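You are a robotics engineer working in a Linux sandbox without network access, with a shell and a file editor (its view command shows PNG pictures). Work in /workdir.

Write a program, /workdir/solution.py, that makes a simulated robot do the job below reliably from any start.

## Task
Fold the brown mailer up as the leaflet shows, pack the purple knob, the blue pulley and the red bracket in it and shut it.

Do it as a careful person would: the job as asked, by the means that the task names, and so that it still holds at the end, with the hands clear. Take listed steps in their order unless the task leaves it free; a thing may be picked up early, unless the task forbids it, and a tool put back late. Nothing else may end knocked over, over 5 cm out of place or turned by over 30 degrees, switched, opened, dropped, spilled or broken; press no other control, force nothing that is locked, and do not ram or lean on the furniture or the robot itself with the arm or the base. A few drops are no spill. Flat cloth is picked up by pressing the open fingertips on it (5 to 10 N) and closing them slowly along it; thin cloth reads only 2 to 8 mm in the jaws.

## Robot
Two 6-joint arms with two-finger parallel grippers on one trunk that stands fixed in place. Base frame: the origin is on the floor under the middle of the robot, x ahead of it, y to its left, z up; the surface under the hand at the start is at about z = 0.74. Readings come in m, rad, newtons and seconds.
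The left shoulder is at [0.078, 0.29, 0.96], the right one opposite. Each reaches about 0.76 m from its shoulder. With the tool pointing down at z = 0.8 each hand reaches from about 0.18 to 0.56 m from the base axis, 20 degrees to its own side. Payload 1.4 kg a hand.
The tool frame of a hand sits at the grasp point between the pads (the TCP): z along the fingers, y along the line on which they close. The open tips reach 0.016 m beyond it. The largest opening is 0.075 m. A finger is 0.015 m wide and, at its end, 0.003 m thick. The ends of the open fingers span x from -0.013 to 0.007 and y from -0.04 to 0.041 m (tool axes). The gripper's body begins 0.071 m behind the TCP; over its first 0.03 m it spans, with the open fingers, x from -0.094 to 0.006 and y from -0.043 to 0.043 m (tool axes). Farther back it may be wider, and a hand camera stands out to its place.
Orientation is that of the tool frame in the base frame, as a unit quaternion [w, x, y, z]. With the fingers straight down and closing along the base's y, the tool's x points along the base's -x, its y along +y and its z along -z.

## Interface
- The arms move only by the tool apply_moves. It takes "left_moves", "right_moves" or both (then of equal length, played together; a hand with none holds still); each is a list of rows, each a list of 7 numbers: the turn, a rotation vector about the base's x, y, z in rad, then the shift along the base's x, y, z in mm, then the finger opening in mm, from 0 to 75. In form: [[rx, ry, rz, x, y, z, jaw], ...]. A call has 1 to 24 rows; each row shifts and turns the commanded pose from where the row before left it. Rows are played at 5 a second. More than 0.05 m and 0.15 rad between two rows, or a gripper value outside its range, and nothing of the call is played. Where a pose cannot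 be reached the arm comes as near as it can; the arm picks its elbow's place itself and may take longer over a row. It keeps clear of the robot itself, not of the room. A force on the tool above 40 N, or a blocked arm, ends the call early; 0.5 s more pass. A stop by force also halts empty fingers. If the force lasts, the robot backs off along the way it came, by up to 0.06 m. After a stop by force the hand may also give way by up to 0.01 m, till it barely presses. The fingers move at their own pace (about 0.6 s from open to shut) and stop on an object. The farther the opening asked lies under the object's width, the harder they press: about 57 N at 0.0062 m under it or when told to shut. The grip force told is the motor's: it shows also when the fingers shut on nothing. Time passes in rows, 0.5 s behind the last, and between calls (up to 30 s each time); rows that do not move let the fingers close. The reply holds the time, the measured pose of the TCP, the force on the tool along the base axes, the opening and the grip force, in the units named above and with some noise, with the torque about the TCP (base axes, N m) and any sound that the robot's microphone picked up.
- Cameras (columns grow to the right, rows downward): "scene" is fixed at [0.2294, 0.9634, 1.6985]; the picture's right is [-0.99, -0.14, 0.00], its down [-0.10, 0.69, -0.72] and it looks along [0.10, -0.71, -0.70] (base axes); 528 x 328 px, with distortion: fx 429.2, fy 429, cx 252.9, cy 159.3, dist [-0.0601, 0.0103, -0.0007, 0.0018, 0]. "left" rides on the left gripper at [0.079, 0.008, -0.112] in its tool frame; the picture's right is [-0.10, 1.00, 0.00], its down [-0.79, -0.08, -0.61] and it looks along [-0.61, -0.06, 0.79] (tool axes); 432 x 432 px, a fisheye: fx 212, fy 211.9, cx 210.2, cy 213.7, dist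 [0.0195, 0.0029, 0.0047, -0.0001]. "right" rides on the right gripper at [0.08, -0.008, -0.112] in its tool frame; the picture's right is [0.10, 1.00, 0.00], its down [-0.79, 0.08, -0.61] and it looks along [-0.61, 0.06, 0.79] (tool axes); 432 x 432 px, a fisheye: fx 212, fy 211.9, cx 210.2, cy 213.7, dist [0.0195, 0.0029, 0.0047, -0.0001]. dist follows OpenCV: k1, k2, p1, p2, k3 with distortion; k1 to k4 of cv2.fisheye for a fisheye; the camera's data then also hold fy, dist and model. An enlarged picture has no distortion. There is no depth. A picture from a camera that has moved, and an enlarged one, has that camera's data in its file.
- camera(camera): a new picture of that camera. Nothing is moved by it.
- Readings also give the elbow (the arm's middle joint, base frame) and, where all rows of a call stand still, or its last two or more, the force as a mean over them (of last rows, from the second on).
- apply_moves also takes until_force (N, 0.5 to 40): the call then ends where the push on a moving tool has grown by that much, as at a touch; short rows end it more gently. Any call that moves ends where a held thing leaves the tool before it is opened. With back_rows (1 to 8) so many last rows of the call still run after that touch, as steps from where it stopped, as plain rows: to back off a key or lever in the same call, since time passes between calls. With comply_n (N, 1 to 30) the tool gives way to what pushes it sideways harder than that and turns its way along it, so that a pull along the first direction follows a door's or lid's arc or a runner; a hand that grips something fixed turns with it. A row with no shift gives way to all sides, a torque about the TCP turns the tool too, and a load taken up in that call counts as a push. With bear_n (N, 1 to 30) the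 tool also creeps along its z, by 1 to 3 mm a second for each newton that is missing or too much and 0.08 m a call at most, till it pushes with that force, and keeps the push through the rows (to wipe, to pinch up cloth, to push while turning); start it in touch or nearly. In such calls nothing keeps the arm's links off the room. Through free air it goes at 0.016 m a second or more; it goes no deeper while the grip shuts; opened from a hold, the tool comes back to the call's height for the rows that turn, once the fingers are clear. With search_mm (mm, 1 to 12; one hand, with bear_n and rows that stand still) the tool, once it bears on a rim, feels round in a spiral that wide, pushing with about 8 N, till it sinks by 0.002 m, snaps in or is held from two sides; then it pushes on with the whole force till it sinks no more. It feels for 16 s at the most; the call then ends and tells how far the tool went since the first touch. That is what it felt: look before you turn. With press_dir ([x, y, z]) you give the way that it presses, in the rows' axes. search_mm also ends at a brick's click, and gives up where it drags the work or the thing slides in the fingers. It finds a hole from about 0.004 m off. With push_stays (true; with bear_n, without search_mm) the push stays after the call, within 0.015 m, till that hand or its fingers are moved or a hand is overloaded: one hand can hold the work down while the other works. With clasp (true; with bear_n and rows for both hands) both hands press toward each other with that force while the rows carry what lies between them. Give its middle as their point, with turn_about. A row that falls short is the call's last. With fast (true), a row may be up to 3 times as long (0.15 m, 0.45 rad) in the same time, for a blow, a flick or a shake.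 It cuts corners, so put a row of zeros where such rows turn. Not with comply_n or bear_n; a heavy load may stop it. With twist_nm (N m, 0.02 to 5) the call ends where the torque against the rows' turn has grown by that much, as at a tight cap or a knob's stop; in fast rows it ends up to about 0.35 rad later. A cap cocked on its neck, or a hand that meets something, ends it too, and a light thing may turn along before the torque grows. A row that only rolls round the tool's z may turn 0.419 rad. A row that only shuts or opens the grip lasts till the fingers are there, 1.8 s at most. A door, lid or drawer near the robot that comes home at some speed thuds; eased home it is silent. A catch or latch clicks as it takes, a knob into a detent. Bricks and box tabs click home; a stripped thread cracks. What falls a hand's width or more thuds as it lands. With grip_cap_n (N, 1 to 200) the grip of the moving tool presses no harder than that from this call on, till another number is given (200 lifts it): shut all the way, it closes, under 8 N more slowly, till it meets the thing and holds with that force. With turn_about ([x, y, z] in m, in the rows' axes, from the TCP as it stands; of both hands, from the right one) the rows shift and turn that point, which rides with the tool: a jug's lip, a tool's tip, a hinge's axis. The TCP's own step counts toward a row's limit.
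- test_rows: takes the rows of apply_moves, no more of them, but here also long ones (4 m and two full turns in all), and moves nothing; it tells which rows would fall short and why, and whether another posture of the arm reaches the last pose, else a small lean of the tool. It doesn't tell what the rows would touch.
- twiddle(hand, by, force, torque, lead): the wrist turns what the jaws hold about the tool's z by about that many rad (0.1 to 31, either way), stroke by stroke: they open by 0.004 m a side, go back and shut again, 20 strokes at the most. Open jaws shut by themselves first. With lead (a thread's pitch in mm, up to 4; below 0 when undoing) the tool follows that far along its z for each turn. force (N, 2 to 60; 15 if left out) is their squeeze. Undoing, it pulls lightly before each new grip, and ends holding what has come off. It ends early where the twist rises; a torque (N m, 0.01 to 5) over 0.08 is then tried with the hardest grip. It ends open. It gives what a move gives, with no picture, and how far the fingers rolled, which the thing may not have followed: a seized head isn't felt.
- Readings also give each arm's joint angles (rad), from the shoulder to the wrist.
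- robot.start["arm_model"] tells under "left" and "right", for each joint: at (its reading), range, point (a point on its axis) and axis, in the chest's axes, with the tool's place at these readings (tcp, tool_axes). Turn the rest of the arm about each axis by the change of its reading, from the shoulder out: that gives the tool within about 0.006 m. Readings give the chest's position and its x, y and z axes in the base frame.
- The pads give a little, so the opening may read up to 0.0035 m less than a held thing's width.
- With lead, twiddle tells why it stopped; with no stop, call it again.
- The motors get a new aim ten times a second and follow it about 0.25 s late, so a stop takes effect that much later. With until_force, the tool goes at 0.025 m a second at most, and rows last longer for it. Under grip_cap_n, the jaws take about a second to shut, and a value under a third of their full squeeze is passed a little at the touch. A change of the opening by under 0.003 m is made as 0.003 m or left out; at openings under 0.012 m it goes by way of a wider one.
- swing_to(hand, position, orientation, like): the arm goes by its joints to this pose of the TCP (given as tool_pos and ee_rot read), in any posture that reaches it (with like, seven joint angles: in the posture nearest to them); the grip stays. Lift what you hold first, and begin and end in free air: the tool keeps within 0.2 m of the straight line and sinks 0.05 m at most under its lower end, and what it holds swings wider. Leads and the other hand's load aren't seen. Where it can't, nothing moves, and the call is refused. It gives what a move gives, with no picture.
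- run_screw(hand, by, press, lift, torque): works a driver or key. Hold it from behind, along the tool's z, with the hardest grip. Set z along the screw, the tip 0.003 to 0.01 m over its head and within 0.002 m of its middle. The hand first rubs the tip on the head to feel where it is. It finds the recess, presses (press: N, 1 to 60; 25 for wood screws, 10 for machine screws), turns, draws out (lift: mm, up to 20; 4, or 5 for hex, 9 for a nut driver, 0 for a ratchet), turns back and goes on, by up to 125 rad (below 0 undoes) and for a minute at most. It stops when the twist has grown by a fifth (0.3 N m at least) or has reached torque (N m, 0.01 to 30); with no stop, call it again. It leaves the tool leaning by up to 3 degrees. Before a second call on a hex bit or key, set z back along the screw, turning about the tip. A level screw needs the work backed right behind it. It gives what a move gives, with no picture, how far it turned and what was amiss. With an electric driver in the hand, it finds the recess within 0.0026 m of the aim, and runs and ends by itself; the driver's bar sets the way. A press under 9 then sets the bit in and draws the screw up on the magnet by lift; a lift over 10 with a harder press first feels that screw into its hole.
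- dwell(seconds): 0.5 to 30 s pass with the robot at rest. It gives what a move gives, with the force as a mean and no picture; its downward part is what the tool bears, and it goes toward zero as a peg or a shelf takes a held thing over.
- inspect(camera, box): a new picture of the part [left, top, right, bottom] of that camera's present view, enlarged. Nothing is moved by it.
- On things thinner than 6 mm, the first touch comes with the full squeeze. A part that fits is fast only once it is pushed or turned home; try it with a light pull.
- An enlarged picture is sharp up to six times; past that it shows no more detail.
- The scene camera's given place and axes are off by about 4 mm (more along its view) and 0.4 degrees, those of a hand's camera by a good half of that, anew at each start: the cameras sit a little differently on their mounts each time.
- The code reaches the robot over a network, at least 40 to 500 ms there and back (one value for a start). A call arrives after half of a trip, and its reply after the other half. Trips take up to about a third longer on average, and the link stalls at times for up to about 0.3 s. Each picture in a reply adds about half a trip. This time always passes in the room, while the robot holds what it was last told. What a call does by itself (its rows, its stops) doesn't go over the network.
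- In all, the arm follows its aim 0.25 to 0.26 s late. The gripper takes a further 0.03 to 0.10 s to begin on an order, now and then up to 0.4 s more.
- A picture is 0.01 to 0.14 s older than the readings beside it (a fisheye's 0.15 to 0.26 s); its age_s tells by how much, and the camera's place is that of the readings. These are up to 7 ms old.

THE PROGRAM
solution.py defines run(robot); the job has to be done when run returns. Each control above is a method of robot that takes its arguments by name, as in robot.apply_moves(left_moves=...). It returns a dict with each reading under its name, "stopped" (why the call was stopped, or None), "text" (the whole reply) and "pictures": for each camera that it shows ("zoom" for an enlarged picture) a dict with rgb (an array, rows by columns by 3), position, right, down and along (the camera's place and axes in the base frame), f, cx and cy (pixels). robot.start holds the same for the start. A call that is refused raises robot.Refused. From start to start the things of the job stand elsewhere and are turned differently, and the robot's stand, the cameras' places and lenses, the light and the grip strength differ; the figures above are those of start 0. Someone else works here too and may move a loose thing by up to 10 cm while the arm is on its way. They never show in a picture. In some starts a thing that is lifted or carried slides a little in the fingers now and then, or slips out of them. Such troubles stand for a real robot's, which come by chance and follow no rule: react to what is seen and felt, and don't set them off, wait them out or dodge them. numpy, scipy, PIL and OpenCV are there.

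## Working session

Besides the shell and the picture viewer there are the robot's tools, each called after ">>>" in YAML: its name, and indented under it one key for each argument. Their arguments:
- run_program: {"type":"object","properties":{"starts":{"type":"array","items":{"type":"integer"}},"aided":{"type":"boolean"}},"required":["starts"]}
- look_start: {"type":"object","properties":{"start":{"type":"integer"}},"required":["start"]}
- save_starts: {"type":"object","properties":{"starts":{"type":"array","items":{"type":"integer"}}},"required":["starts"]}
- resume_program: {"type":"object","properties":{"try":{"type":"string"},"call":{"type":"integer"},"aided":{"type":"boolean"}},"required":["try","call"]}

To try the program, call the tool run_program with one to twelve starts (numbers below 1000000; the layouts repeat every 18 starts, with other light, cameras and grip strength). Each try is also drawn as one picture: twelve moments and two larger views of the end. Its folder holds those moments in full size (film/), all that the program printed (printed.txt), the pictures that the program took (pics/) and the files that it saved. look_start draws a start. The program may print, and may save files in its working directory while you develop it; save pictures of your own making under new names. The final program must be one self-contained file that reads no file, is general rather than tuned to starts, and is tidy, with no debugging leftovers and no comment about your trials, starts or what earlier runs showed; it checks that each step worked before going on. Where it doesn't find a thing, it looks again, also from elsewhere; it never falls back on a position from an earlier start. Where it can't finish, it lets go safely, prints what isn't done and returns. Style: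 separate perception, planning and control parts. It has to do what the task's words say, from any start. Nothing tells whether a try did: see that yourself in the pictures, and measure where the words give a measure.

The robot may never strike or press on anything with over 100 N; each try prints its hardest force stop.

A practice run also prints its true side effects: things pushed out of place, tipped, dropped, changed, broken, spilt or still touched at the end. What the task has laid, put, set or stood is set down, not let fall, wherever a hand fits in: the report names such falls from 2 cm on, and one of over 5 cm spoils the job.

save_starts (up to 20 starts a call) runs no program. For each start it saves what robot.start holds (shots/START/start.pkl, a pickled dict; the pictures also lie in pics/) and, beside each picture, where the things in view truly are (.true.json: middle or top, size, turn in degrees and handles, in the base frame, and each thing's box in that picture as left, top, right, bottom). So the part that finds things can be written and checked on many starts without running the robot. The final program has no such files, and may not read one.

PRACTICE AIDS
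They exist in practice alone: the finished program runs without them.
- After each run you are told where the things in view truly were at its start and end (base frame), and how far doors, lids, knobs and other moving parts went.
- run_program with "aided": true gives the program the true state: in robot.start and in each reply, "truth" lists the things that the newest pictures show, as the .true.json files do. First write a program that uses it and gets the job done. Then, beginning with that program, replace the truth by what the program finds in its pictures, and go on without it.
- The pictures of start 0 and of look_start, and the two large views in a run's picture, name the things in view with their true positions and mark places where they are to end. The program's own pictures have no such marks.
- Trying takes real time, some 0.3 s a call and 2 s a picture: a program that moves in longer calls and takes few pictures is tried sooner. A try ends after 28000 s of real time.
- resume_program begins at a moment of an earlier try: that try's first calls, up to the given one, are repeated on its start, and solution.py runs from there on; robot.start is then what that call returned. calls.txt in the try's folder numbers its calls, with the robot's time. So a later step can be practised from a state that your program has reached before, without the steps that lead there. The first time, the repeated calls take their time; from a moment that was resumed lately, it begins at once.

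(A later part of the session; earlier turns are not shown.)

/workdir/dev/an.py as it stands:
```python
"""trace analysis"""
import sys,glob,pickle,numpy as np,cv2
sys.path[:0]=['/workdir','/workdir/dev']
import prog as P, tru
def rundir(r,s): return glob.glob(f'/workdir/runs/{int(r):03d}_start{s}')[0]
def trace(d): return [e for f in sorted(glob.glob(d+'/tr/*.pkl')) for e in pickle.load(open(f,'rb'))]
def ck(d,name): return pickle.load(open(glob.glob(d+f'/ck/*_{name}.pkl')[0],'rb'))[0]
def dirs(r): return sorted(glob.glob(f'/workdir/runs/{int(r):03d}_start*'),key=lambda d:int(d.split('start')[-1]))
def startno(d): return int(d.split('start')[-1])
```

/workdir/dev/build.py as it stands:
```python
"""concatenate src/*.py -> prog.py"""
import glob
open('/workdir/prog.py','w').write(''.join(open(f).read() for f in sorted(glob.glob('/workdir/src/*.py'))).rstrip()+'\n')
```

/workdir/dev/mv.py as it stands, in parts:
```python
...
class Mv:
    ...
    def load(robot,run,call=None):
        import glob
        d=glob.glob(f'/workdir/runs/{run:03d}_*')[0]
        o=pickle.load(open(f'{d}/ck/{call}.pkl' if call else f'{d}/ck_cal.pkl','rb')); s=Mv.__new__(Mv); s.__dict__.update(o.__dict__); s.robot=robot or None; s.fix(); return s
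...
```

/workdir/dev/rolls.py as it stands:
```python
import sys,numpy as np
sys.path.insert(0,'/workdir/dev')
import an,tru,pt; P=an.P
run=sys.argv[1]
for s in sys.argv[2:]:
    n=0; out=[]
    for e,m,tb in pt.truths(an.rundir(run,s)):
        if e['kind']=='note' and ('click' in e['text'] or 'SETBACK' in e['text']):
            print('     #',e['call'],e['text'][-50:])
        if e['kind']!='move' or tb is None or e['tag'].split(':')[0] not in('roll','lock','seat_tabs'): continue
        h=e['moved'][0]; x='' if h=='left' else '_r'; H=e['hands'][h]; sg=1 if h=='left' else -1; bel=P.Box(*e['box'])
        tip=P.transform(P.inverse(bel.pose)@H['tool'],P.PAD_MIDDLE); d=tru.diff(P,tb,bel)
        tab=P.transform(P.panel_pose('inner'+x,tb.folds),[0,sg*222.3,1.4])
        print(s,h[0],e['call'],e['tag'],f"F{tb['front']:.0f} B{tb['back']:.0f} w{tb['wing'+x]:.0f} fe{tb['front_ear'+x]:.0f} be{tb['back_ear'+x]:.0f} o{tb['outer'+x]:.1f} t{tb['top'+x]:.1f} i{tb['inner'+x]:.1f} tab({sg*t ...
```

```bash
cd /workdir; cat > dev/rec.py <<'E'
import sys,pickle,glob,numpy as np
r,s,a,b=map(int,sys.argv[1:5]); d=glob.glob(f'/workdir/runs/{r:03d}_*start{s}')[0]
for n in range(a,b+1):
    name,kw,rep=pickle.load(open(f'{d}/rec/{n:04d}.pkl','rb'))
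    if name in('test_rows','camera'): continue
    if isinstance(rep,str): print(n,name,'REFUSED',rep); continue
    o={k:v for k,v in kw.items() if not k.endswith('_moves')}
    print(n,name[:5],o if name!='swing_to' else '',' | '.join(f"{h[0]} jaw{kw[h+'_moves'][-1][6] if h+'_moves' in kw else -1:.1f} w{1000*rep[h+'_grip_width']:.1f} g{rep[h+'_grip_force']:.1f} F{np.round(rep[h+'_wrist_force']).astype(int)}" for h in('left','right')),rep.get('stopped') or '',rep.get('heard') or '')
E
python3 dev/rec.py 66 13 222 234; python3 dev/rec.py 66 13 269 277;  python3 dev/rolls.py 66 14 8 0 | cut -c1-150 | grep -v 'lock:18.[0-9] .*tip(.*,8[0-9])' | grep -v 'roll:176[01]\|:1788'
```

```text
222 apply {} l jaw0.0 w2.5 g54.9 F[ 0  1 12] | r jaw34.0 w34.1 g0.0 F[ 0 -1  7]  
224 apply {} l jaw0.0 w2.5 g55.0 F[ 0  0 12] | r jaw0.0 w8.7 g34.2 F[2 3 0]  
226 apply {'grip_cap_n': 16} l jaw-1.0 w2.5 g54.4 F[ 1  1 11] | r jaw0.0 w8.7 g34.3 F[-3 -2  7]  
228 apply {'grip_cap_n': 9} l jaw-1.0 w2.5 g54.8 F[ 0  2 12] | r jaw0.0 w8.7 g34.0 F[0 0 7]  
230 apply {'grip_cap_n': 5} l jaw-1.0 w2.5 g55.1 F[ 0  1 13] | r jaw0.0 w8.7 g33.9 F[-1  0  5]  
232 apply {} l jaw-1.0 w2.5 g54.8 F[ 1  0 12] | r jaw30.0 w30.1 g0.2 F[ 0  0 -2]  
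234 apply {'grip_cap_n': 200} l jaw0.0 w2.5 g55.5 F[ 0  1 13] | r jaw30.0 w30.1 g0.0 F[ 0 -1 -2]  
269 apply {} l jaw0.0 w2.2 g54.9 F[-1  1 12] | r jaw0.0 w8.4 g55.0 F[2 4 0]  
271 apply {'grip_cap_n': 16} l jaw-1.0 w2.2 g54.4 F[-1  0 11] | r jaw0.0 w9.0 g18.8 F[-1  2  7]  
273 apply {'grip_cap_n': 9} l jaw-1.0 w2.2 g55.1 F[-1  0 13] | r jaw0.0 w9.0 g11.9 F[0 2 7]  
275 apply {'grip_cap_n': 5} l jaw-1.0 w2.2 g54.9 F[ 0  1 12] | r jaw0.0 w9.3 g5.9 F[1 2 5]  
277 apply {} l jaw-1.0 w2.2 g54.7 F[-1  0 13] | r jaw30.0 w29.8 g0.0 F[1 2 0]  
14 r 184 roll:1767 F90 B88 w-0 fe97 be89 o88.2 t85.8 i12.0 tab(34.6,54.0) tip(-21,81,49) dv1 w64.7
14 r 186 roll:1768 F90 B88 w-0 fe90 be90 o88.8 t98.2 i50.9 tab(61.5,8.4) tip(-21,86,29) dv1 w30.0
14 r 188 seat_tabs:1775 F90 B88 w-0 fe90 be90 o88.9 t98.2 i57.6 tab(67.5,5.1) tip(-21,83,6) dv1 w33.9
14 r 190 seat_tabs:1776 F90 B88 w-0 fe90 be90 o90.0 t69.1 i111.0 tab(92.2,2.6) tip(-19,95,7) dv0 w8.6
14 r 192 seat_tabs:1781 F90 B88 w-0 fe90 be90 o90.0 t69.1 i110.9 tab(92.1,2.6) tip(-20,95,6) dv0 w9.0
14 r 194 seat_tabs:1781 F90 B88 w-0 fe90 be90 o90.0 t69.3 i110.7 tab(92.1,2.5) tip(-21,95,6) dv0 w9.0
14 r 196 seat_tabs:1781 F90 B88 w-0 fe90 be90 o89.9 t72.1 i108.1 tab(92.2,2.2) tip(-21,95,6) dv0 w9.4
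14 r 198 seat_tabs:1787 F90 B88 w-0 fe90 be90 o89.7 t75.3 i103.8 tab(91.0,1.9) tip(-21,100,7) dv0 w30.4
     # 202 apply_moves stop None heard click, click 
14 r 202 lock:1801 F90 B88 w-0 fe90 be90 o89.6 t80.6 i98.6 tab(91.0,1.3) tip(-9,96,61) dv0 w0.0
14 l 252 roll:1767 F88 B88 w0 fe99 be96 o90.6 t86.6 i11.5 tab(32.5,50.8) tip(-25,82,48) dv0 w64.7
14 l 254 roll:1768 F88 B88 w0 fe91 be91 o89.2 t98.3 i53.0 tab(63.4,7.0) tip(-24,87,27) dv-0 w29.6
14 l 256 seat_tabs:1775 F88 B88 w0 fe91 be91 o89.7 t98.5 i57.4 tab(67.6,4.6) tip(-23,85,5) dv-0 w33.9
14 l 258 seat_tabs:1776 F88 B88 w0 fe90 be90 o89.9 t73.5 i106.8 tab(92.3,2.1) tip(-21,95,8) dv-2 w8.6
14 l 260 seat_tabs:1781 F88 B88 w0 fe90 be90 o89.9 t73.9 i106.4 tab(92.3,2.0) tip(-22,95,6) dv-2 w9.0
14 l 262 seat_tabs:1781 F88 B88 w0 fe90 be90 o89.8 t74.0 i106.2 tab(92.2,2.0) tip(-22,95,6) dv-2 w9.0
14 l 264 seat_tabs:1781 F88 B88 w0 fe90 be90 o89.8 t75.1 i105.2 tab(92.2,1.9) tip(-22,95,6) dv-2 w9.4
14 l 266 seat_tabs:1787 F88 B88 w0 fe90 be90 o89.7 t76.9 i102.2 tab(90.9,1.7) tip(-22,99,7) dv-2 w30.4
     # 270 apply_moves stop None heard click, click 
14 l 270 lock:1801 F89 B89 w0 fe90 be90 o89.6 t80.4 i98.8 tab(91.0,1.4) tip(-12,95,59) dv-2 w0.0
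8 r 175 roll:1767 F89 B89 w2 fe97 be90 o89.3 t82.4 i12.1 tab(33.3,56.5) tip(-22,78,49) dv0 w64.3
8 r 177 roll:1768 F90 B88 w2 fe91 be90 o89.0 t98.3 i52.6 tab(63.0,7.3) tip(-22,87,26) dv-0 w29.3
8 r 179 seat_tabs:1775 F90 B88 w2 fe90 be90 o89.4 t98.4 i57.5 tab(67.6,4.7) tip(-22,83,3) dv-0 w33.9
8 r 181 seat_tabs:1776 F90 B88 w2 fe90 be90 o90.2 t71.4 i108.7 tab(92.1,2.3) tip(-21,95,5) dv-1 w8.4
8 r 183 seat_tabs:1781 F90 B88 w2 fe90 be90 o90.2 t71.5 i108.7 tab(92.2,2.3) tip(-22,95,4) dv-1 w8.9
8 r 185 seat_tabs:1781 F90 B88 w2 fe90 be90 o90.2 t71.6 i108.5 tab(92.1,2.3) tip(-22,95,4) dv-1 w9.1
8 r 187 seat_tabs:1781 F90 B88 w2 fe90 be90 o90.0 t72.3 i107.9 tab(92.2,2.2) tip(-22,95,4) dv-1 w9.2
8 r 189 seat_tabs:1787 F90 B88 w2 fe90 be90 o89.7 t75.7 i103.4 tab(91.0,1.9) tip(-22,101,6) dv-1 w30.2
     # 193 apply_moves stop None heard click, click 
8 r 193 lock:1801 F90 B88 w2 fe90 be90 o89.6 t80.5 i98.7 tab(91.0,1.3) tip(-11,95,57) dv-1 w0.0
8 l 243 roll:1767 F89 B88 w0 fe98 be102 o89.9 t83.4 i12.0 tab(32.8,54.8) tip(-23,79,49) dv1 w64.3
8 l 245 roll:1768 F89 B90 w0 fe91 be91 o88.9 t98.2 i50.7 tab(61.3,8.5) tip(-22,85,29) dv1 w29.9
8 l 247 seat_tabs:1775 F89 B90 w0 fe91 be91 o90.4 t99.1 i57.8 tab(68.5,3.7) tip(-24,83,5) dv1 w33.9
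8 l 249 seat_tabs:1776 F89 B90 w0 fe90 be90 o90.1 t68.1 i111.9 tab(92.2,2.7) tip(-21,93,7) dv-1 w8.4
8 l 251 seat_tabs:1781 F89 B90 w0 fe90 be90 o90.1 t68.2 i111.8 tab(92.2,2.6) tip(-23,92,5) dv-1 w8.8
8 l 253 seat_tabs:1781 F89 B90 w0 fe90 be90 o90.1 t68.4 i111.6 tab(92.2,2.6) tip(-23,92,5) dv-1 w9.0
8 l 255 seat_tabs:1781 F89 B90 w0 fe90 be90 o90.0 t68.8 i111.2 tab(92.1,2.6) tip(-23,92,5) dv-1 w9.2
8 l 257 seat_tabs:1787 F89 B90 w0 fe90 be90 o89.6 t69.7 i106.3 tab(88.0,2.7) tip(-23,94,7) dv-1 w29.8
8 l 261 lock:1801 F89 B90 w0 fe90 be90 o89.6 t70.5 i105.2 tab(87.6,2.6) tip(-13,93,57) dv-1 w0.0
8 l 265 lock:1801 F89 B90 w0 fe90 be90 o89.5 t70.7 i104.8 tab(87.4,2.7) tip(-37,93,58) dv-1 w0.0
8 l 269 lock:1801 F89 B90 w0 fe90 be90 o89.5 t70.9 i104.3 tab(87.1,2.7) tip(4,93,57) dv-1 w0.0
     # 271 Setback('the tabs of the left wall did not click')
8 l 291 roll:1767 F89 B90 w0 fe90 be90 o60.9 t53.4 i65.0 tab(64.5,58.9) tip(-27,91,40) dv3 w64.5
8 l 293 roll:1768 F91 B90 w0 fe131 be92 o80.2 t4.0 i110.3 tab(51.4,50.4) tip(-29,80,37) dv3 w57.8
8 l 295 seat_tabs:1775 F91 B90 w0 fe133 be92 o82.9 t2.2 i110.9 tab(49.0,49.3) tip(-31,77,34) dv3 w57.6
8 l 297 seat_tabs:1776 F91 B90 w0 fe132 be92 o83.6 t-1.5 i113.9 tab(48.7,49.3) tip(-26,80,36) dv3 w57.4
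8 l 299 seat_tabs:1781 F91 B90 w0 fe132 be92 o84.1 t0.4 i112.2 tab(48.1,48.7) tip(-28,79,33) dv3 w57.4
8 l 301 seat_tabs:1781 F91 B90 w0 fe132 be92 o84.6 t2.5 i110.2 tab(47.5,48.2) tip(-28,78,33) dv3 w57.4
8 l 303 seat_tabs:1781 F91 B90 w0 fe99 be92 o73.4 t29.8 i90.6 tab(55.8,49.4) tip(-28,88,4) dv3 w57.6
8 l 305 seat_tabs:1787 F91 B90 w0 fe98 be92 o73.3 t29.8 i90.5 tab(55.9,49.5) tip(-26,87,7) dv3 w57.5
     # 307 wall did not go down: the jaws closed to 57.4 mm')
     # 174 SETBACK Setback('the left flap stays flat')
0 l 222 roll:1767 F90 B87 w4 fe95 be91 o90.1 t81.1 i12.1 tab(32.5,57.1) tip(-23,78,50) dv-6 w64.9
0 l 224 roll:1768 F90 B87 w4 fe90 be90 o88.8 t97.8 i52.9 tab(62.9,7.6) tip(-23,86,27) dv-6 w30.6
0 l 226 seat_tabs:1775 F90 B87 w4 fe90 be90 o88.9 t97.9 i58.1 tab(67.7,5.0) tip(-23,82,5) dv-6 w34.0
0 l 228 seat_tabs:1776 F90 B86 w4 fe90 be90 o90.0 t69.4 i110.7 tab(92.2,2.5) tip(-22,95,6) dv-7 w8.5
0 l 230 seat_tabs:1781 F90 B86 w4 fe90 be90 o90.0 t69.4 i110.6 tab(92.1,2.5) tip(-23,95,5) dv-7 w8.8
0 l 232 seat_tabs:1781 F90 B86 w4 fe90 be90 o90.0 t69.6 i110.4 tab(92.1,2.5) tip(-23,95,6) dv-7 w8.8
0 l 234 seat_tabs:1781 F90 B86 w4 fe90 be90 o90.0 t70.3 i109.8 tab(92.2,2.4) tip(-23,95,6) dv-7 w9.2
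0 l 236 seat_tabs:1787 F90 B86 w4 fe90 be90 o89.9 t69.4 i109.3 tab(90.8,2.6) tip(-23,97,6) dv-7 w30.3
0 l 240 lock:1801 F90 B86 w4 fe90 be90 o89.8 t69.9 i108.6 tab(90.6,2.5) tip(-13,94,60) dv-7 w0.0
0 l 244 lock:1801 F90 B86 w4 fe90 be90 o89.8 t70.0 i108.3 tab(90.3,2.5) tip(-37,95,60) dv-7 w0.0
0 l 248 lock:1801 F90 B86 w4 fe90 be90 o89.8 t70.1 i108.1 tab(90.2,2.5) tip(5,95,59) dv-7 w0.0
     # 250 Setback('the tabs of the left wall did not click')
```

```bash
cd /workdir && ls && wc -l src/* && python3 dev/build.py && cat src/1_geometry.py src/4_control.py
```

```text
__pycache__
dev
pics
prog.py
runs
shots
solution.py
src
start0
view
   132 src/1_geometry.py
   268 src/2_models.py
   334 src/3_perception.py
   234 src/4_control.py
   349 src/5_planning.py
   178 src/6_bench.py
   648 src/7_steps.py
    94 src/9_job.py
  2237 total
"""Folds a flat mailer into a box, packs three parts in it and shuts it.

Lengths are in mm, angles in degrees and forces in N unless a name says otherwise.
The box frame has its origin under the middle of the floor; u points to the lid,
v to the left and z up. Work on one side is written for the left hand and is
mirrored for the right one.
"""
import itertools
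import re
from collections import namedtuple
from dataclasses import dataclass, field, replace

import cv2
import numpy as np
from scipy.optimize import least_squares, minimize


class Setback(Exception):
    """A step did not do what it should have done."""


# ======================================================================================
# Geometry
# ======================================================================================

TABLE = 740.0
MIRROR = np.diag([1.0, -1.0, 1.0, 1.0])


def sind(angle):
    return np.sin(np.radians(angle))


def cosd(angle):
    return np.cos(np.radians(angle))


def unit(vectors):
    vectors = np.asarray(vectors, float)
    return vectors / np.maximum(np.linalg.norm(vectors, axis=-1, keepdims=True), 1e-12)


def rotation(vector):
    """The matrix of a rotation vector in rad."""
    return cv2.Rodrigues(np.asarray(vector, float))[0]


def rotation_vector(matrix):
    return cv2.Rodrigues(np.ascontiguousarray(matrix[:3, :3]))[0].ravel()


def rot_x(angle):
    return rotation([np.radians(angle), 0, 0])


def rot_y(angle):
    return rotation([0, np.radians(angle), 0])


def rot_z(angle):
    return rotation([0, 0, np.radians(angle)])


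def nearest_rotation(matrix):
    left, _, right = np.linalg.svd(matrix)
    return left @ right


def make_pose(turn=None, place=(0, 0, 0)):
    pose = np.eye(4)
    if turn is not None:
        pose[:3, :3] = turn
    pose[:3, 3] = place
    return pose


def shift(x=0, y=0, z=0):
    return make_pose(None, (x, y, z))


def small_motion(numbers):
    """The pose of three shifts followed by a rotation vector in degrees."""
    return make_pose(rotation(np.radians(numbers[3:6])), numbers[:3])


def inverse(pose):
    return make_pose(pose[:3, :3].T, -pose[:3, :3].T @ pose[:3, 3])


def transform(pose, points):
    return np.asarray(points, float) @ pose[:3, :3].T + pose[:3, 3]


def turn_about(point, axis, angle):
    turn = rotation(np.asarray(axis, float) * np.radians(angle))
    return make_pose(turn, point - turn @ np.asarray(point, float))


def turn_between(start, end):
    """The rotation vector, in base axes, that leads from one pose to another."""
    return rotation_vector(end[:3, :3] @ start[:3, :3].T)


def blend(start, end, share):
    turn = rotation(share * turn_between(start, end)) @ start[:3, :3]
    return make_pose(turn, start[:3, 3] + share * (end[:3, 3] - start[:3, 3]))


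def heading(pose):
    return np.degrees(np.arctan2(-pose[0, 1], pose[1, 1]))


def on_table(x, y, yaw=0):
    return make_pose(rot_z(yaw), (x, y, TABLE))


def laid_flat(pose):
    return on_table(pose[0, 3], pose[1, 3], heading(pose))


def near(pose, other, distance, angle):
    return np.linalg.norm((pose - other)[:3, 3]) < distance and np.degrees(np.linalg.norm(turn_between(pose, other))) < angle


def in_polygon(points, polygon):
    sides = np.roll(polygon, -1, 0) - polygon
    to = points[:, None, :2] - polygon
    spans = (to[..., 1] < 0) != (to[..., 1] < sides[:, 1])
    before = to[..., 0] < sides[:, 0] * to[..., 1] / np.where(sides[:, 1] == 0, 1e-9, sides[:, 1])
    return (spans & before).sum(1) % 2 == 1


# ======================================================================================
# Control
# ======================================================================================

NO_PUSH = (0.0, 0.0, 0.0)
ROWS_PER_CALL = 24
FULL_GRIP = 200

# What a hand grips, the opening that it read and, for a part, the tool's height while it stands on the table.
Hold = namedtuple("Hold", "thing width height")
# The joints at an aim, the way in which they last turned and how far beyond them they are sent.
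Order = namedtuple("Order", "joints travel lead jaw")


def down(force):
    return np.array([0.0, 0.0, -force])


@dataclass(frozen=True)
class Aim:
    """A true pose of the tool, its opening, the force that its tip exerts and the mm per row on the way there."""
    pose: np.ndarray
    jaw: float = 0.0
    push: np.ndarray = field(default_factory=lambda: np.zeros(3))
    step: float = 30.0

    def but(self, **changes):
        return replace(self, **changes)

    def eased(self):
        return replace(self, push=np.zeros(3))

    def backed_off(self, distance, step=25):
        return Aim(self.pose @ shift(z=-distance), self.jaw, step=step)

    def rows_to(self, goal):
        needs = (np.linalg.norm(goal.pose[:3, 3] - self.pose[:3, 3]) / goal.step,
                 np.linalg.norm(turn_between(self.pose, goal.pose)) / 0.11,
                 np.linalg.norm(goal.push - self.push) / 6, abs(goal.jaw - self.jaw) / 25)
        return max(1, int(np.ceil(max(needs))))

    def towards(self, goal, share):
        return Aim(blend(self.pose, goal.pose, share), self.jaw + share * (goal.jaw - self.jaw),
                   self.push + share * (goal.push - self.push), goal.step)


def read_pose(reply, name):
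    w, *axis = reply[name + "_ee_rot"]
    turn = unit(axis) * 2 * np.arctan2(np.linalg.norm(axis), w)
    return make_pose(rotation(turn), 1000 * np.array(reply[name + "_tool_pos"]))


class Hand:
    """One arm's readings and aims. Its joints are springs with friction, so the order lies beyond the aim."""

    STIFFNESS = np.array([80, 80, 80, 10, 10, 10.0])
    FRICTION_LAG = np.radians([0.35, 0.8, 0.8, 0.6, 0.45, 0.45])
    LONGEST_LEAD = 115.0  # beyond this the robot takes the arm to be blocked

    def __init__(self, name, start):
        self.name = name
        self.side = 1 if name == "left" else -1
        self.kinematics = Kinematics(start["arm_model"][name], 1000 * np.array(start["chest position"]))
        self.arm = Arm(self.kinematics, inverse(read_pose(start, name)) @ given_pose(start["pictures"][name]))
        self.hold = None
        self.astray = False
        self.read(start)
        self.rest_here(self.width)

    def own(self, panel):
        """The name of this hand's panel of a pair."""
        return panel if self.side > 0 else panel + "_r"

    def own_folds(self, **angles):
        return {self.own(crease): angle for crease, angle in angles.items()}

    def read(self, reply):
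        self.read_pose = read_pose(reply, self.name)
        self.joints = self.kinematics.solve(self.read_pose, np.array(reply[self.name + "_joint angles"])[Kinematics.JOINTS])[0]
        self.width = 1000 * reply[self.name + "_grip_width"]

    def rest_here(self, jaw):
        self.commanded = self.read_pose
        self.aim = Aim(self.tool(), min(jaw, 75.0))
        self.order = Order(self.joints, np.zeros(6), np.zeros(6), self.aim.jaw)

    def tool(self):
        return self.arm.tool(self.joints)

    def tip_error(self):
        return transform(self.tool(), [0, 0, TIP]) - transform(self.aim.pose, [0, 0, TIP])

    def learn(self, camera_pose):
        misses = self.arm.learn(self.joints, camera_pose)
        self.aim = self.aim.but(pose=self.arm.tool(self.order.joints))
        return misses

    def orders(self, path):
        joints = settled = self.order.joints
        travel, orders = self.order.travel, []
        for aim in path:
            joints, miss, _ = self.arm.solve(aim.pose, joints)
            if miss > (3 if aim.step < 30 else 30):
                raise Setback(f"the {self.name} arm cannot reach its aim")
            turning = np.abs(joints - settled) > np.radians(0.12)
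            travel = np.where(turning, np.sign(joints - settled), 0.8 * travel)
            settled = np.where(turning, joints, settled)
            jacobian = self.kinematics.tip_jacobian(joints)
            spring = aim.push @ jacobian / 1000 / self.STIFFNESS
            spring *= min(1, self.LONGEST_LEAD / max(np.linalg.norm(jacobian @ spring), 1))
            orders.append(Order(joints, travel, self.FRICTION_LAG * travel + spring, aim.jaw))
        return orders

    def command(self, order):
        return self.kinematics.forward(np.clip(order.joints + order.lead, *self.kinematics.limits.T))

    def rows(self, orders):
        """The rows that give these orders, and the commanded pose at which they end."""
        rows, now = [], self.commanded
        for order in orders:
            pose = self.command(order)
            turn, step = turn_between(now, pose), pose[:3, 3] - now[:3, 3]
            share = min(1, 0.148 / max(np.linalg.norm(turn), 1e-9), 49.5 / max(np.linalg.norm(step), 1e-9))
            now = make_pose(rotation(share * turn) @ now[:3, :3], now[:3, 3] + share * step)
            rows.append([float(number) for number in (*(share * turn), *(share * step), np.clip(order.jaw, 0, 75))])
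        return rows, now


class Driver:
    """Plays aims on the robot and takes its pictures."""

    def __init__(self, robot):
        self.robot = robot
        self.hands = (Hand("left", robot.start), Hand("right", robot.start))
        self.grip = FULL_GRIP
        self.clicks = 0

    def move(self, aims, wait=0, grip=FULL_GRIP):
        """Leads each hand through its list of aims; lists of equal length keep in step. Then waits some rows.

        A lighter grip holds only for the hands that have aims.
        """
        paths = self._paths(aims, wait)
        length, done, restarts = len(next(iter(paths.values()))), 0, 0
        orders = {hand: hand.orders(paths[hand]) if hand in paths else [hand.order] * length
                  for hand in (self.hands if grip == FULL_GRIP else paths)}
        while done < length:
            end = min(done + ROWS_PER_CALL, length)
            stop = self._play(orders, done, end, grip)["stopped"]
            row = re.search(r"row (\d+)", stop or "")
            reached = done + int(row.group(1)) if row else end
            for hand, sequence in orders.items():
                hand.order = sequence[reached - 1]
            for hand, path in paths.items():
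                hand.aim = path[reached - 1]
            if stop:
                self._after_stop(stop, restarts)
                restarts += 1
            done = reached - 1 if stop else end
            self._check_holds()

    def dwell(self, seconds):
        self._read(self.robot.dwell(seconds=seconds))
        self._check_holds()

    def restate(self, hand):
        """After a stop the robot's command is known only roughly; a swing to it, in free air, sets it exactly."""
        turn = rotation_vector(hand.commanded)
        angle = np.linalg.norm(turn)
        self._read(self.robot.swing_to(hand=hand.name, position=(hand.commanded[:3, 3] / 1000).tolist(),
                                       orientation=np.r_[np.cos(angle / 2), np.sin(angle / 2) * unit(turn)].tolist(),
                                       like=np.insert(hand.joints, 2, 0).tolist()))
        hand.astray = False

    def picture(self, hand):
        """A picture from a hand's camera, at the camera's true pose."""
        return Picture(self.robot.camera(camera=hand.name)["pictures"][hand.name], hand.arm.camera(hand.joints))

    def scene_picture(self):
        return Picture(self.robot.camera(camera="scene")["pictures"]["scene"])

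    @staticmethod
    def _paths(aims, wait):
        counts = {hand: [start.rows_to(goal) for start, goal in zip([hand.aim] + goals, goals)]
                  for hand, goals in aims.items()}
        if len({len(goals) for goals in aims.values()}) == 1:
            counts = dict.fromkeys(aims, np.max(list(counts.values()), 0))
        paths = {hand: [start.towards(goal, (row + 1) / count)
                        for start, goal, count in zip([hand.aim] + goals, goals, counts[hand]) for row in range(count)]
                 for hand, goals in aims.items()}
        length = max(map(len, paths.values())) + wait
        return {hand: path + path[-1:] * (length - len(path)) for hand, path in paths.items()}

    def _play(self, orders, start, end, grip):
        """Plays some of the orders. Where their leads would seem to meet the robot, the pushes are eased."""
        for _ in range(5):
            plans = {hand: hand.rows(sequence[start:end]) for hand, sequence in orders.items()}
            moves = {hand.name + "_moves": rows for hand, (rows, _) in plans.items()}
            shortfall = re.search(r"fall short: rows? (\d+)", self.robot.test_rows(**moves)["text"])
            if not shortfall:
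                break
            first = start + max(int(shortfall.group(1)) - 2, 0)
            for sequence in orders.values():
                sequence[first:] = [order._replace(lead=0.75 * order.lead) for order in sequence[first:]]
        else:
            raise Setback("an arm would meet the robot or the other arm")
        reply = self.robot.apply_moves(**moves, **({} if grip == self.grip else {"grip_cap_n": grip}))
        self.grip = grip
        for hand, (_, pose) in plans.items():
            hand.commanded = pose
        self._read(reply)
        return reply

    def _read(self, reply):
        for hand in self.hands:
            hand.read(reply)
        self.clicks += str(reply.get("heard", "")).count("click")

    def _after_stop(self, stop, restarts):
        """Card that springs away from closing jaws stops a call too; only then does the move go on."""
        for hand in self.hands:
            hand.commanded, hand.astray = hand.read_pose, True
        if "left the tool" not in stop or restarts >= 4:
            for hand in self.hands:
                hand.rest_here(hand.aim.jaw)
            raise Setback(stop)

    def _check_holds(self):
        for hand in self.hands:
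            if hand.hold and hand.width < hand.hold.width / 2:
                hand.hold = None
                raise Setback(f"the {hand.name} hand lost its hold")
```

```bash
cd /workdir && sed -n 1,330p src/7_steps.py
```

```text
# ======================================================================================
# The steps of the job
# ======================================================================================


class LongWalls:
    """One hand steers the lid by a wing; the other holds the floor, creases the back wall and takes the front wall."""

    LIFT = 120

    def __init__(self, bench, hand, place):
        self.bench, self.hand, self.helper, self.place = bench, hand, bench.other(hand), place
        self.grip = WingGrip(hand)

    def steer(self, back, wing=0, lid=0, twist=30, frame=None, **options):
        return self.grip.aim(self.bench.box.pose if frame is None else frame, back, wing, twist, lid, **options)

    def take_wing(self):
        self.grip = WingGrip(self.hand)
        if self.bench.box["back"] < 25:
            self.pry_wing()
        else:
            self.pinch_raised_wing()
        self.bench.confirm_hold(self.hand, "wing", ONE_CARD)

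    def pry_wing(self):
        """Pries the flat wing up by its edge, slips a finger under it and pinches it."""
        bench, hand, helper, grip = self.bench, self.hand, self.helper, self.grip
        before = bench.box.pose
        bench.move({hand: [grip.pry(before, 150, 110, step=40)],
                    helper: [bench.reach(helper).beside(pressing_lid(helper, before)[0], (-15, 50, 80), 40)]}, wait=1)
        bench.look(bench.hands)
        frame = bench.box.pose
        if not near(frame, before, 25, 10):
            raise Setback("the mailer has been moved")

        def edge(*spot, **options):
            return grip.pry(frame, *spot, **options)

        holding = pressing_lid(helper, frame)
        bench.move({hand: [edge(145, 15), edge(145, 0, step=8), edge(145, 0, down(5))], helper: holding}, back=0)
        if bench.box[hand.own("wing")] < 9:
            seat = [edge(138, 0, (0, -3, -5)), edge(135, 0, (0, -6, -5)), edge(135, 0, (0, -9, -4)), edge(135, 0, (0, -9.5, -3))]
            arc = [edge(WING_V - 1 + 49 * cosd(angle), 49 * sind(angle), (0, -9.5, 0), 4) for angle in (4, 10, 20, 31, 42)]
            aims = seat + arc + [edge(128, 33), edge(146, 30)]
            bench.move({hand: aims, helper: [holding[-1].but(push=holding[-1].push - 0.4 * aim.push * (1, 1, 0)) for aim in aims]},
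                       **hand.own_folds(wing=17))
        pinch = grip.pinch(frame)
        bench.move({hand: [edge(148, 25), grip.fork(frame, 152, 25, step=30), grip.fork(frame, 144, 2), grip.fork(frame, 143, 2, down(2)),
                           grip.fork(frame, 130, 2, (0, -3, -1), 5), grip.fork(frame, 119, 7, (0, -2, 0), 5),
                           pinch.but(jaw=8, step=5), pinch]}, wait=3, **hand.own_folds(wing=35))

    def pinch_raised_wing(self):
        bench, hand, box = self.bench, self.hand, self.bench.box
        astride = self.grip.raising(Room(bench.mat), [box.pose], box["back"], box[hand.own("wing")], box["lid"])[0].but(jaw=44)
        off = astride.backed_off(55)
        bench.move({hand: [bench.reach(hand).beside(off, (-30, 20, 50)), off, astride, astride.but(jaw=10), astride.but(jaw=0)]}, wait=3)

    def bring_to_place(self):
        """Raises the lid clear of what stands behind it and slides the mailer to where both hands reach it well."""
        bench, hand, helper, room = self.bench, self.hand, self.helper, Room(self.bench.mat)
        self.take_wing()
        start, on_floor = bench.box.pose, pressing_floor(helper, bench.box.pose)
        bench.move({helper: [helper.aim.eased(), bench.reach(helper).beside(helper.aim, (0, 0, 25))] + on_floor})
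        rising = [self.grip.raising(room, [start], back)[0] for back in (20, 33, 46, 60, 75, 92) if back > bench.box["back"]]
        carrying = self.grip.raising(room, [blend(start, self.place, share) for share in (0, 0.5, 1)], 55, 20)[0]
        bench.move({hand: rising}, back=86, lid=6, **hand.own_folds(wing=10))
        bench.driver.dwell(8)
        bench.move({hand: self.grip.raising(room, [start], 75) + [carrying]}, wait=2, back=50, lid=5, **hand.own_folds(wing=20))
        bench.move({helper: [on_floor[1], bench.reach(helper).beside(on_floor[1], (10, 50, 110))]})
        for _ in range(3):
            grip = inverse(bench.box.pose) @ hand.aim.pose
            way = [shift(z=3) @ blend(bench.box.pose, self.place, share) for share in (0.1, 0.5, 0.9)] + [self.place]
            bench.move({hand: [Aim(pose @ grip, step=12) for pose in way],
                        helper: [Reach(helper, self.place).pose(LOOKOUT, step=40)]}, wait=2, pose=self.place)
            bench.look([helper], SLIGHTLY_RAISED)
            bench.expect(laid_flat(bench.box.pose))
            if near(bench.box.pose, self.place, 15, 5):
                self.grip.refit(bench.box.pose, 55, 20)
                return
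        raise Setback("the mailer does not follow the hand")

    def crease_back(self):
        """Card springs back by almost half, so the wall is folded right over and pressed."""
        bench, hand, helper = self.bench, self.hand, self.helper
        reach = bench.reach(helper)
        turn = attitude(-30, -22, 25)
        on_floor = pressing(helper, bench.box.pose, -30, 0, turn, 17)
        bench.move({helper: [reach.tip((-50, 40, 100), turn)] + on_floor})
        bench.move({hand: [self.steer(75, 12, twist=25), self.steer(94, 4, push=down(3))]}, back=94, **hand.own_folds(wing=4))
        bench.move({hand: [self.steer(96, 4, push=down(6))],
                    helper: [on_floor[1], reach.tip((-42, 0, 22), turn), reach.tip((-70, 40, 60), turn),
                             reach.tip((-100, 190, 120), attitude(-40, -15, 30))]})
        turn = attitude(-55, 0, 22)
        bench.move({hand: [self.steer(back, 0, lid, push=down(6)) for back, lid in ((110, -2), (124, -4), (138, -6))],
                    helper: [reach.tip((-40, 240, 120), turn), reach.tip((45, 220, 90), turn)]},
                   back=133, **hand.own_folds(wing=0))

        def on_wall(back, force, gap=0):
            spot = transform(panel_pose("back", {"back": back}), [BACK_U + 49, 30, -gap]) + [4 * sind(back), 0, 0]
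            return reach.tip(spot, turn, push=force * np.array([-sind(back + 6), 0, cosd(back + 6)]), step=30 if gap else 8)

        bench.move({helper: [reach.tip((42, 130, 70), turn), on_wall(135, 0, 16), on_wall(136, 3)]})
        for back, force in ((141, 7), (145, 11), (149, 15), (153, 19)):
            bench.move({helper: [on_wall(back, force)], hand: [self.steer(back, -2, -6, push=(0.35 * force, 0, -4))]},
                       wait=6, back=back - 6)
        bench.driver.dwell(8)
        bench.move({hand: [self.steer(142, 0, -6, push=down(5))],
                    helper: [on_wall(146, 0), on_wall(140, 0, 25), reach.tip((36, 130, 70), turn), reach.tip((30, 230, 100), turn)]},
                   back=136, lid=-3, back_ear=-24, back_ear_r=-24)
        bench.move({hand: [self.steer(125, 0, -4, push=down(4)), self.steer(105, 0, -3, push=down(2)), self.steer(90, 2, -1)],
                    helper: [reach.tip((-60, 250, 160), turn)]}, back=90)
        bench.look_out([helper])
        self.grip.refit(bench.box.pose, 90, 2)

    def fold_front(self):
        """The flat front wall can only be taken in the air; both hands fold it up as they set the mailer down."""
        bench, hand, helper = self.bench, self.hand, self.helper
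        if not hand.hold:
            self.take_wing()
        start = bench.box.pose
        air = shift(-10, 15 * hand.side, self.LIFT) @ self.place @ make_pose(rot_z(18 * hand.side))
        bench.move({hand: [self.steer(78, 5, frame=shift(z=20) @ start), self.steer(69, 7, frame=shift(z=50) @ start),
                           self.steer(60, 8, frame=air, step=20)],
                    helper: [Reach(helper, air).pose(viewing((-170, 270, 150), (0, 0, 40)), 46, step=40)]},
                   wait=2, pose=shift(z=-12) @ air @ tilt(10), back=70)
        bench.look([helper], IN_THE_AIR)
        level = self.fork_front()
        grip = FrontGrip(helper)
        offset, steering, folding = inverse(air) @ level, [], []
        for share in np.linspace(0, 1, 15)[1:]:
            frame = blend(air, shift(z=self.LIFT) @ self.place, ramp(share, 0.3, 0.9))
            frame = shift(z=-self.LIFT * ramp(share, 0.3, 1)) @ frame
            steering.append(self.steer(60 + 24 * share, 8 - 5 * share, frame=frame, step=40))
            frame = frame @ blend(offset, np.eye(4), min(1, 1.5 * share)) @ tilt(26 * (1 - share))
            folding.append(grip.aim(frame, np.interp(share, [0, 0.3, 0.8], [14, 50, 90]), step=40))
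        bench.move({hand: steering, helper: folding}, pose=self.place, back=84, front=90)
        bench.move({hand: [self.steer(84, -10)], helper: [folding[-1].but(push=down(8))]}, wait=5, **hand.own_folds(wing=0))
        bench.release(hand)

    def fork_front(self):
        """Takes the front wall between the open jaws; returns the mailer's frame without its tilt."""
        bench, helper = self.bench, self.helper
        turn = square_attitude(-90, -50, 22)

        def frames():
            level = bench.box.pose @ tilt(-np.degrees(np.arcsin(-bench.box.pose[2, 0])))
            return level, transform(inverse(level) @ bench.box.panel("front"), [-120, FrontGrip.SPOT * helper.side, CARD / 2])

        def fork(ahead, up, step=30):
            level, edge = frames()
            tip = [edge[0] + ahead, FrontGrip.SPOT, edge[2] + up]
            return Reach(helper, level).pose(make_pose(turn, tip - turn @ PAD_MIDDLE), 46, step=step)

        bench.move({helper: [fork(-45, 60), fork(-25, 25)]})
        bench.look([helper], IN_THE_AIR)
        level, seated = frames()[0], fork(28, 0, 10)
        pinch = FrontGrip(helper).aim(level @ tilt(26), 14)
        bench.move({helper: [fork(-16, 2), seated]})
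        bench.move({helper: [seated.towards(pinch, 0.7).but(jaw=40), pinch.but(jaw=12), pinch]},
                   wait=3, pose=level @ tilt(26), back=84, front=14)
        bench.confirm_hold(helper, "front wall", ONE_CARD)
        return level


class SideWall:
    """One hand folds in the ears of its side, rolls the side flap over them and locks its tabs in the floor.

    A subclass says how the other hand holds the mailer meanwhile.
    """

    # An ear's angle, and the tool's attitude at that angle.
    EAR_ATTITUDES = {"front_ear": ((-15, 0, -2, 16), (55, 0, -17, 18), (152, 0, -22, 21)),
                     "back_ear": ((-65, 68, 12, 42), (-15, 68, -3, 42), (152, 68, -33, 41))}

    def __init__(self, bench, hand):
        self.bench, self.hand, self.helper = bench, hand, bench.other(hand)
        self.clicks_before_rolling = None

    def fold(self):
        """Goes on from the state that the pictures show."""
        self.hold_mailer()
        if self.clicks_before_rolling is None:
            self.fold_ears()
            self.lift_flap()
        if self.angle("outer") < 80:
            self.square_walls()
            self.roll()
        else:
            self.bench.move({self.hand: [self.astride(100, 130, 44), self.astride(88, 70, 44)]})
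        self.seat_tabs()
        self.lock()

    def angle(self, crease):
        return self.bench.box[self.hand.own(crease)]

    def walls(self):
        return {crease: self.bench.box[crease] for crease in ("front", "back", "lid")}

    def fold_ear(self, ear, approach, retreat, farthest, seconds):
        """Folds an ear far over and holds it there, so that it springs back to a right angle."""
        bench, hand, reach = self.bench, self.hand, self.bench.reach(self.hand)
        keys = np.array(self.EAR_ATTITUDES[ear], float)
        spot = (np.sign(PANELS[ear].outline[0, 0]) * (BACK_U + 30), WALL_V + 42)

        def push(angle, force=1.5):
            folds = {**self.walls(), ear: angle}
            tool = behind(ear, folds, spot, attitude(*(np.interp(angle, keys[:, 0], keys[:, k]) for k in (1, 2, 3))))
            return reach.pose(tool, push=force * panel_pose(ear, folds)[:3, 2])

        start = min(self.angle(ear), 0)
        first, last = push(start - 20, 0), push(100, 0)
        bench.move({hand: [reach.beside(first, offset) for offset in approach] + [first]})
        bench.move({hand: [push(angle) for angle in np.linspace(start, farthest, 10)]}, **hand.own_folds(**{ear: farthest}))
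        bench.driver.dwell(seconds)
        bench.move({hand: [push(125, 0), last, reach.beside(last, retreat)]}, **hand.own_folds(**{ear: 90}))

    def fold_ears(self):
        bench = self.bench
        for _ in range(3):
            if self.angle("front_ear") < 70:
                self.fold_ear("front_ear", [(0, 30, 90), (0, 10, 55)], (0, 20, 45), 152, 2)
            if self.angle("back_ear") < 70:
                self.fold_ear("back_ear", [(-60, 45, 25), (0, 40, 5)], (-5, 50, 25), 160, 7)
                if "back" not in bench.settled:
                    bench.expect(back=bench.box["back"] - 12)
            bench.look_out([self.hand])
            if min(self.angle("front_ear"), self.angle("back_ear")) >= 70:
                return
        raise Setback(f"the {self.hand.name} ears do not stay in")

    def low(self, v, z, step=30):
        return self.bench.reach(self.hand).tip((-32, v, z), attitude(0, -10, np.interp(v, [205, 240], [46, 34])), step=step)

    def curl(self, outer, top=0, inner=0, lean=None, jaw=0, gap=None, force=0, step=12):
        lean = np.interp(outer, [30, 60, 90], [50, 45, 30]) if lean is None else lean
        tool, jaw = curl_pose(outer, top, inner, lean, jaw, gap)
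        normal = panel_pose("inner", {"outer": outer, "top": top, "inner": inner})[:3, 2]
        return self.bench.reach(self.hand).pose(tool, jaw, force * normal, step)

    def astride(self, v, z, jaw, push=NO_PUSH, step=30):
        return self.bench.reach(self.hand).tip((-22, v, z), attitude(0, -24), jaw, push=push, step=step)

    def lift_flap(self):
        """The helper lifts the flap's edge off the table and lowers it onto a finger, which bends it up for good."""
        bench, hand, helper = self.bench, self.hand, self.helper
        if self.angle("outer") > 10:
            return
        before, (lifting, lifted, resting) = bench.box, self.lifting()
        under, curls = self.low(205, 5, 10), [self.curl(outer) for outer in (16, 21, 26, 30)]
        bench.move({hand: [self.low(215, 100), self.low(245, 45), self.low(238, 5)], helper: lifting}, pose=lifted.pose, **lifted.folds)
        bench.move({hand: [under]})
        bench.move({hand: curls, helper: lifting[-2::-1] + [resting]}, pose=before.pose, **{**before.folds, hand.own("outer"): 28})
        bench.move({hand: [self.curl(36, force=1), self.curl(46, force=1)]}, wait=3, **hand.own_folds(outer=46))
        bench.move({hand: [self.curl(30), self.curl(12), self.low(245, 10), self.low(250, 70)]}, **hand.own_folds(outer=18))
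        bench.look_out([hand])
        if self.angle("outer") < 8:
            raise Setback(f"the {hand.name} flap stays flat")

    def roll(self):
        """A flap that has been rolled before stays curled, and is met from the side."""
        bench, hand, reach = self.bench, self.hand, self.bench.reach(self.hand)
        level = self.curl(90, 90, lean=20, jaw=60, gap=10, force=3)
        if self.clicks_before_rolling is None:
            bench.move({hand: [self.low(230, 130), self.low(245, 30), self.low(235, 5), self.low(205, 5, 10), self.curl(25)]})
            bench.move({hand: [self.curl(outer, force=1) for outer in (40, 52, 64, 77, 90)]}, **hand.own_folds(outer=90))
            self.clicks_before_rolling = bench.driver.clicks
            way = [self.curl(90, 20, lean=28, force=2.5), self.curl(90, 45, lean=25, jaw=25, force=3),
                   self.curl(90, 68, lean=23, jaw=50, gap=20, force=3)]
        else:
            way = [reach.beside(level, (-10, 110, 70)), reach.beside(level, (0, 110, 8)), reach.beside(level, (0, 30, 8), 12)]
        bench.move({hand: way + [level]}, **hand.own_folds(outer=90, top=90))
        bench.move({hand: [self.curl(90, 90, inner, lean, jaw, gap, force, 5) for inner, lean, jaw, gap, force
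                           in ((15, 15, 60, 3, 3), (32, 9, 50, 0, 3), (47, 3, 40, 0, 2), (62, 0, 30, 0, 1))]},
                   **hand.own_folds(inner=60))

    def seat_tabs(self):
        """A hard pinch brings the tabs over their slots; as it eases they slide down, and the wall stays thin."""
        bench, hand = self.bench, self.hand
        bench.move({hand: [self.astride(82.7, 22, 34), self.astride(82.7, 3, 34, step=6), self.astride(82.7, 3, 34, down(6))]}, wait=1)
        bench.move({hand: [self.astride(82.7, 5, 34), self.astride(87.7, 5, 20), self.astride(WALL_V, 6, 0)]}, wait=4,
                   **hand.own_folds(top=75, inner=105, front_ear=90, back_ear=90))
        pinched = hand.width
        for _ in range(3):
            for grip in (16, 9, 5):
                bench.move({hand: [self.astride(WALL_V, 3, 0, down(6))]}, wait=3, grip=grip)
            if hand.width < pinched + 1.4:
                break
            bench.move({hand: [self.astride(WALL_V, 10, 0)]}, wait=2, grip=2)
            bench.move({hand: [self.astride(WALL_V, 10, 0)]}, wait=3)
        opened = self.astride(WALL_V, 5, 30)
        bench.move({hand: [opened]}, wait=1, grip=bench.driver.grip)
        bench.move({hand: [bench.reach(hand).beside(opened, (-6, 0, 68))]})
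        if not DOUBLE_WALL[0] < pinched < DOUBLE_WALL[1]:
            raise Setback(f"the {hand.name} inner wall did not go down: the jaws closed to {pinched:.1f} mm")

    def is_locked(self):
        return self.bench.driver.clicks >= self.clicks_before_rolling + 2

    def lock(self):
        """Presses on the wall's top till both tabs have clicked into their slots."""
        bench, hand, reach = self.bench, self.hand, self.bench.reach(self.hand)
        turn = attitude(-65, -18, 8)
        for u in (-5, -30, 12):
            above = reach.tip((u - 5, 93, 82), turn)
            bench.move({hand: [above, reach.tip((u, 93, 62), turn, step=6), reach.tip((u, 93, 61), turn, push=down(19))]}, wait=5)
            bench.move({hand: [reach.tip((u, 93, 62), turn), above]})
            if self.is_locked():
                bench.settle(**hand.own_folds(outer=90, top=81, inner=98, front_ear=90, back_ear=90))
                return
        raise Setback(f"the tabs of the {hand.name} wall did not click")


class FirstSideWall(SideWall):
    """The helper holds the front wall upright; the back wall has to stand by itself."""

    def __init__(self, bench, hand):
        super().__init__(bench, hand)
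        self.grip = FrontGrip(self.helper)

    def hold_mailer(self):
        bench, helper = self.bench, self.helper
        bench.look_out([self.hand])
        if not helper.hold:
            take_front_wall(bench, helper, FrontGrip.SPOT)
        bench.expect(front=self.grip.refit(bench.box.pose))
        front = 88 if self.angle("outer") < 10 else 92
        bench.move({helper: [self.grip.aim(bench.box.pose, front), self.grip.aim(bench.box.pose, front, down(12))]}, front=front)

    def lifting(self):
```

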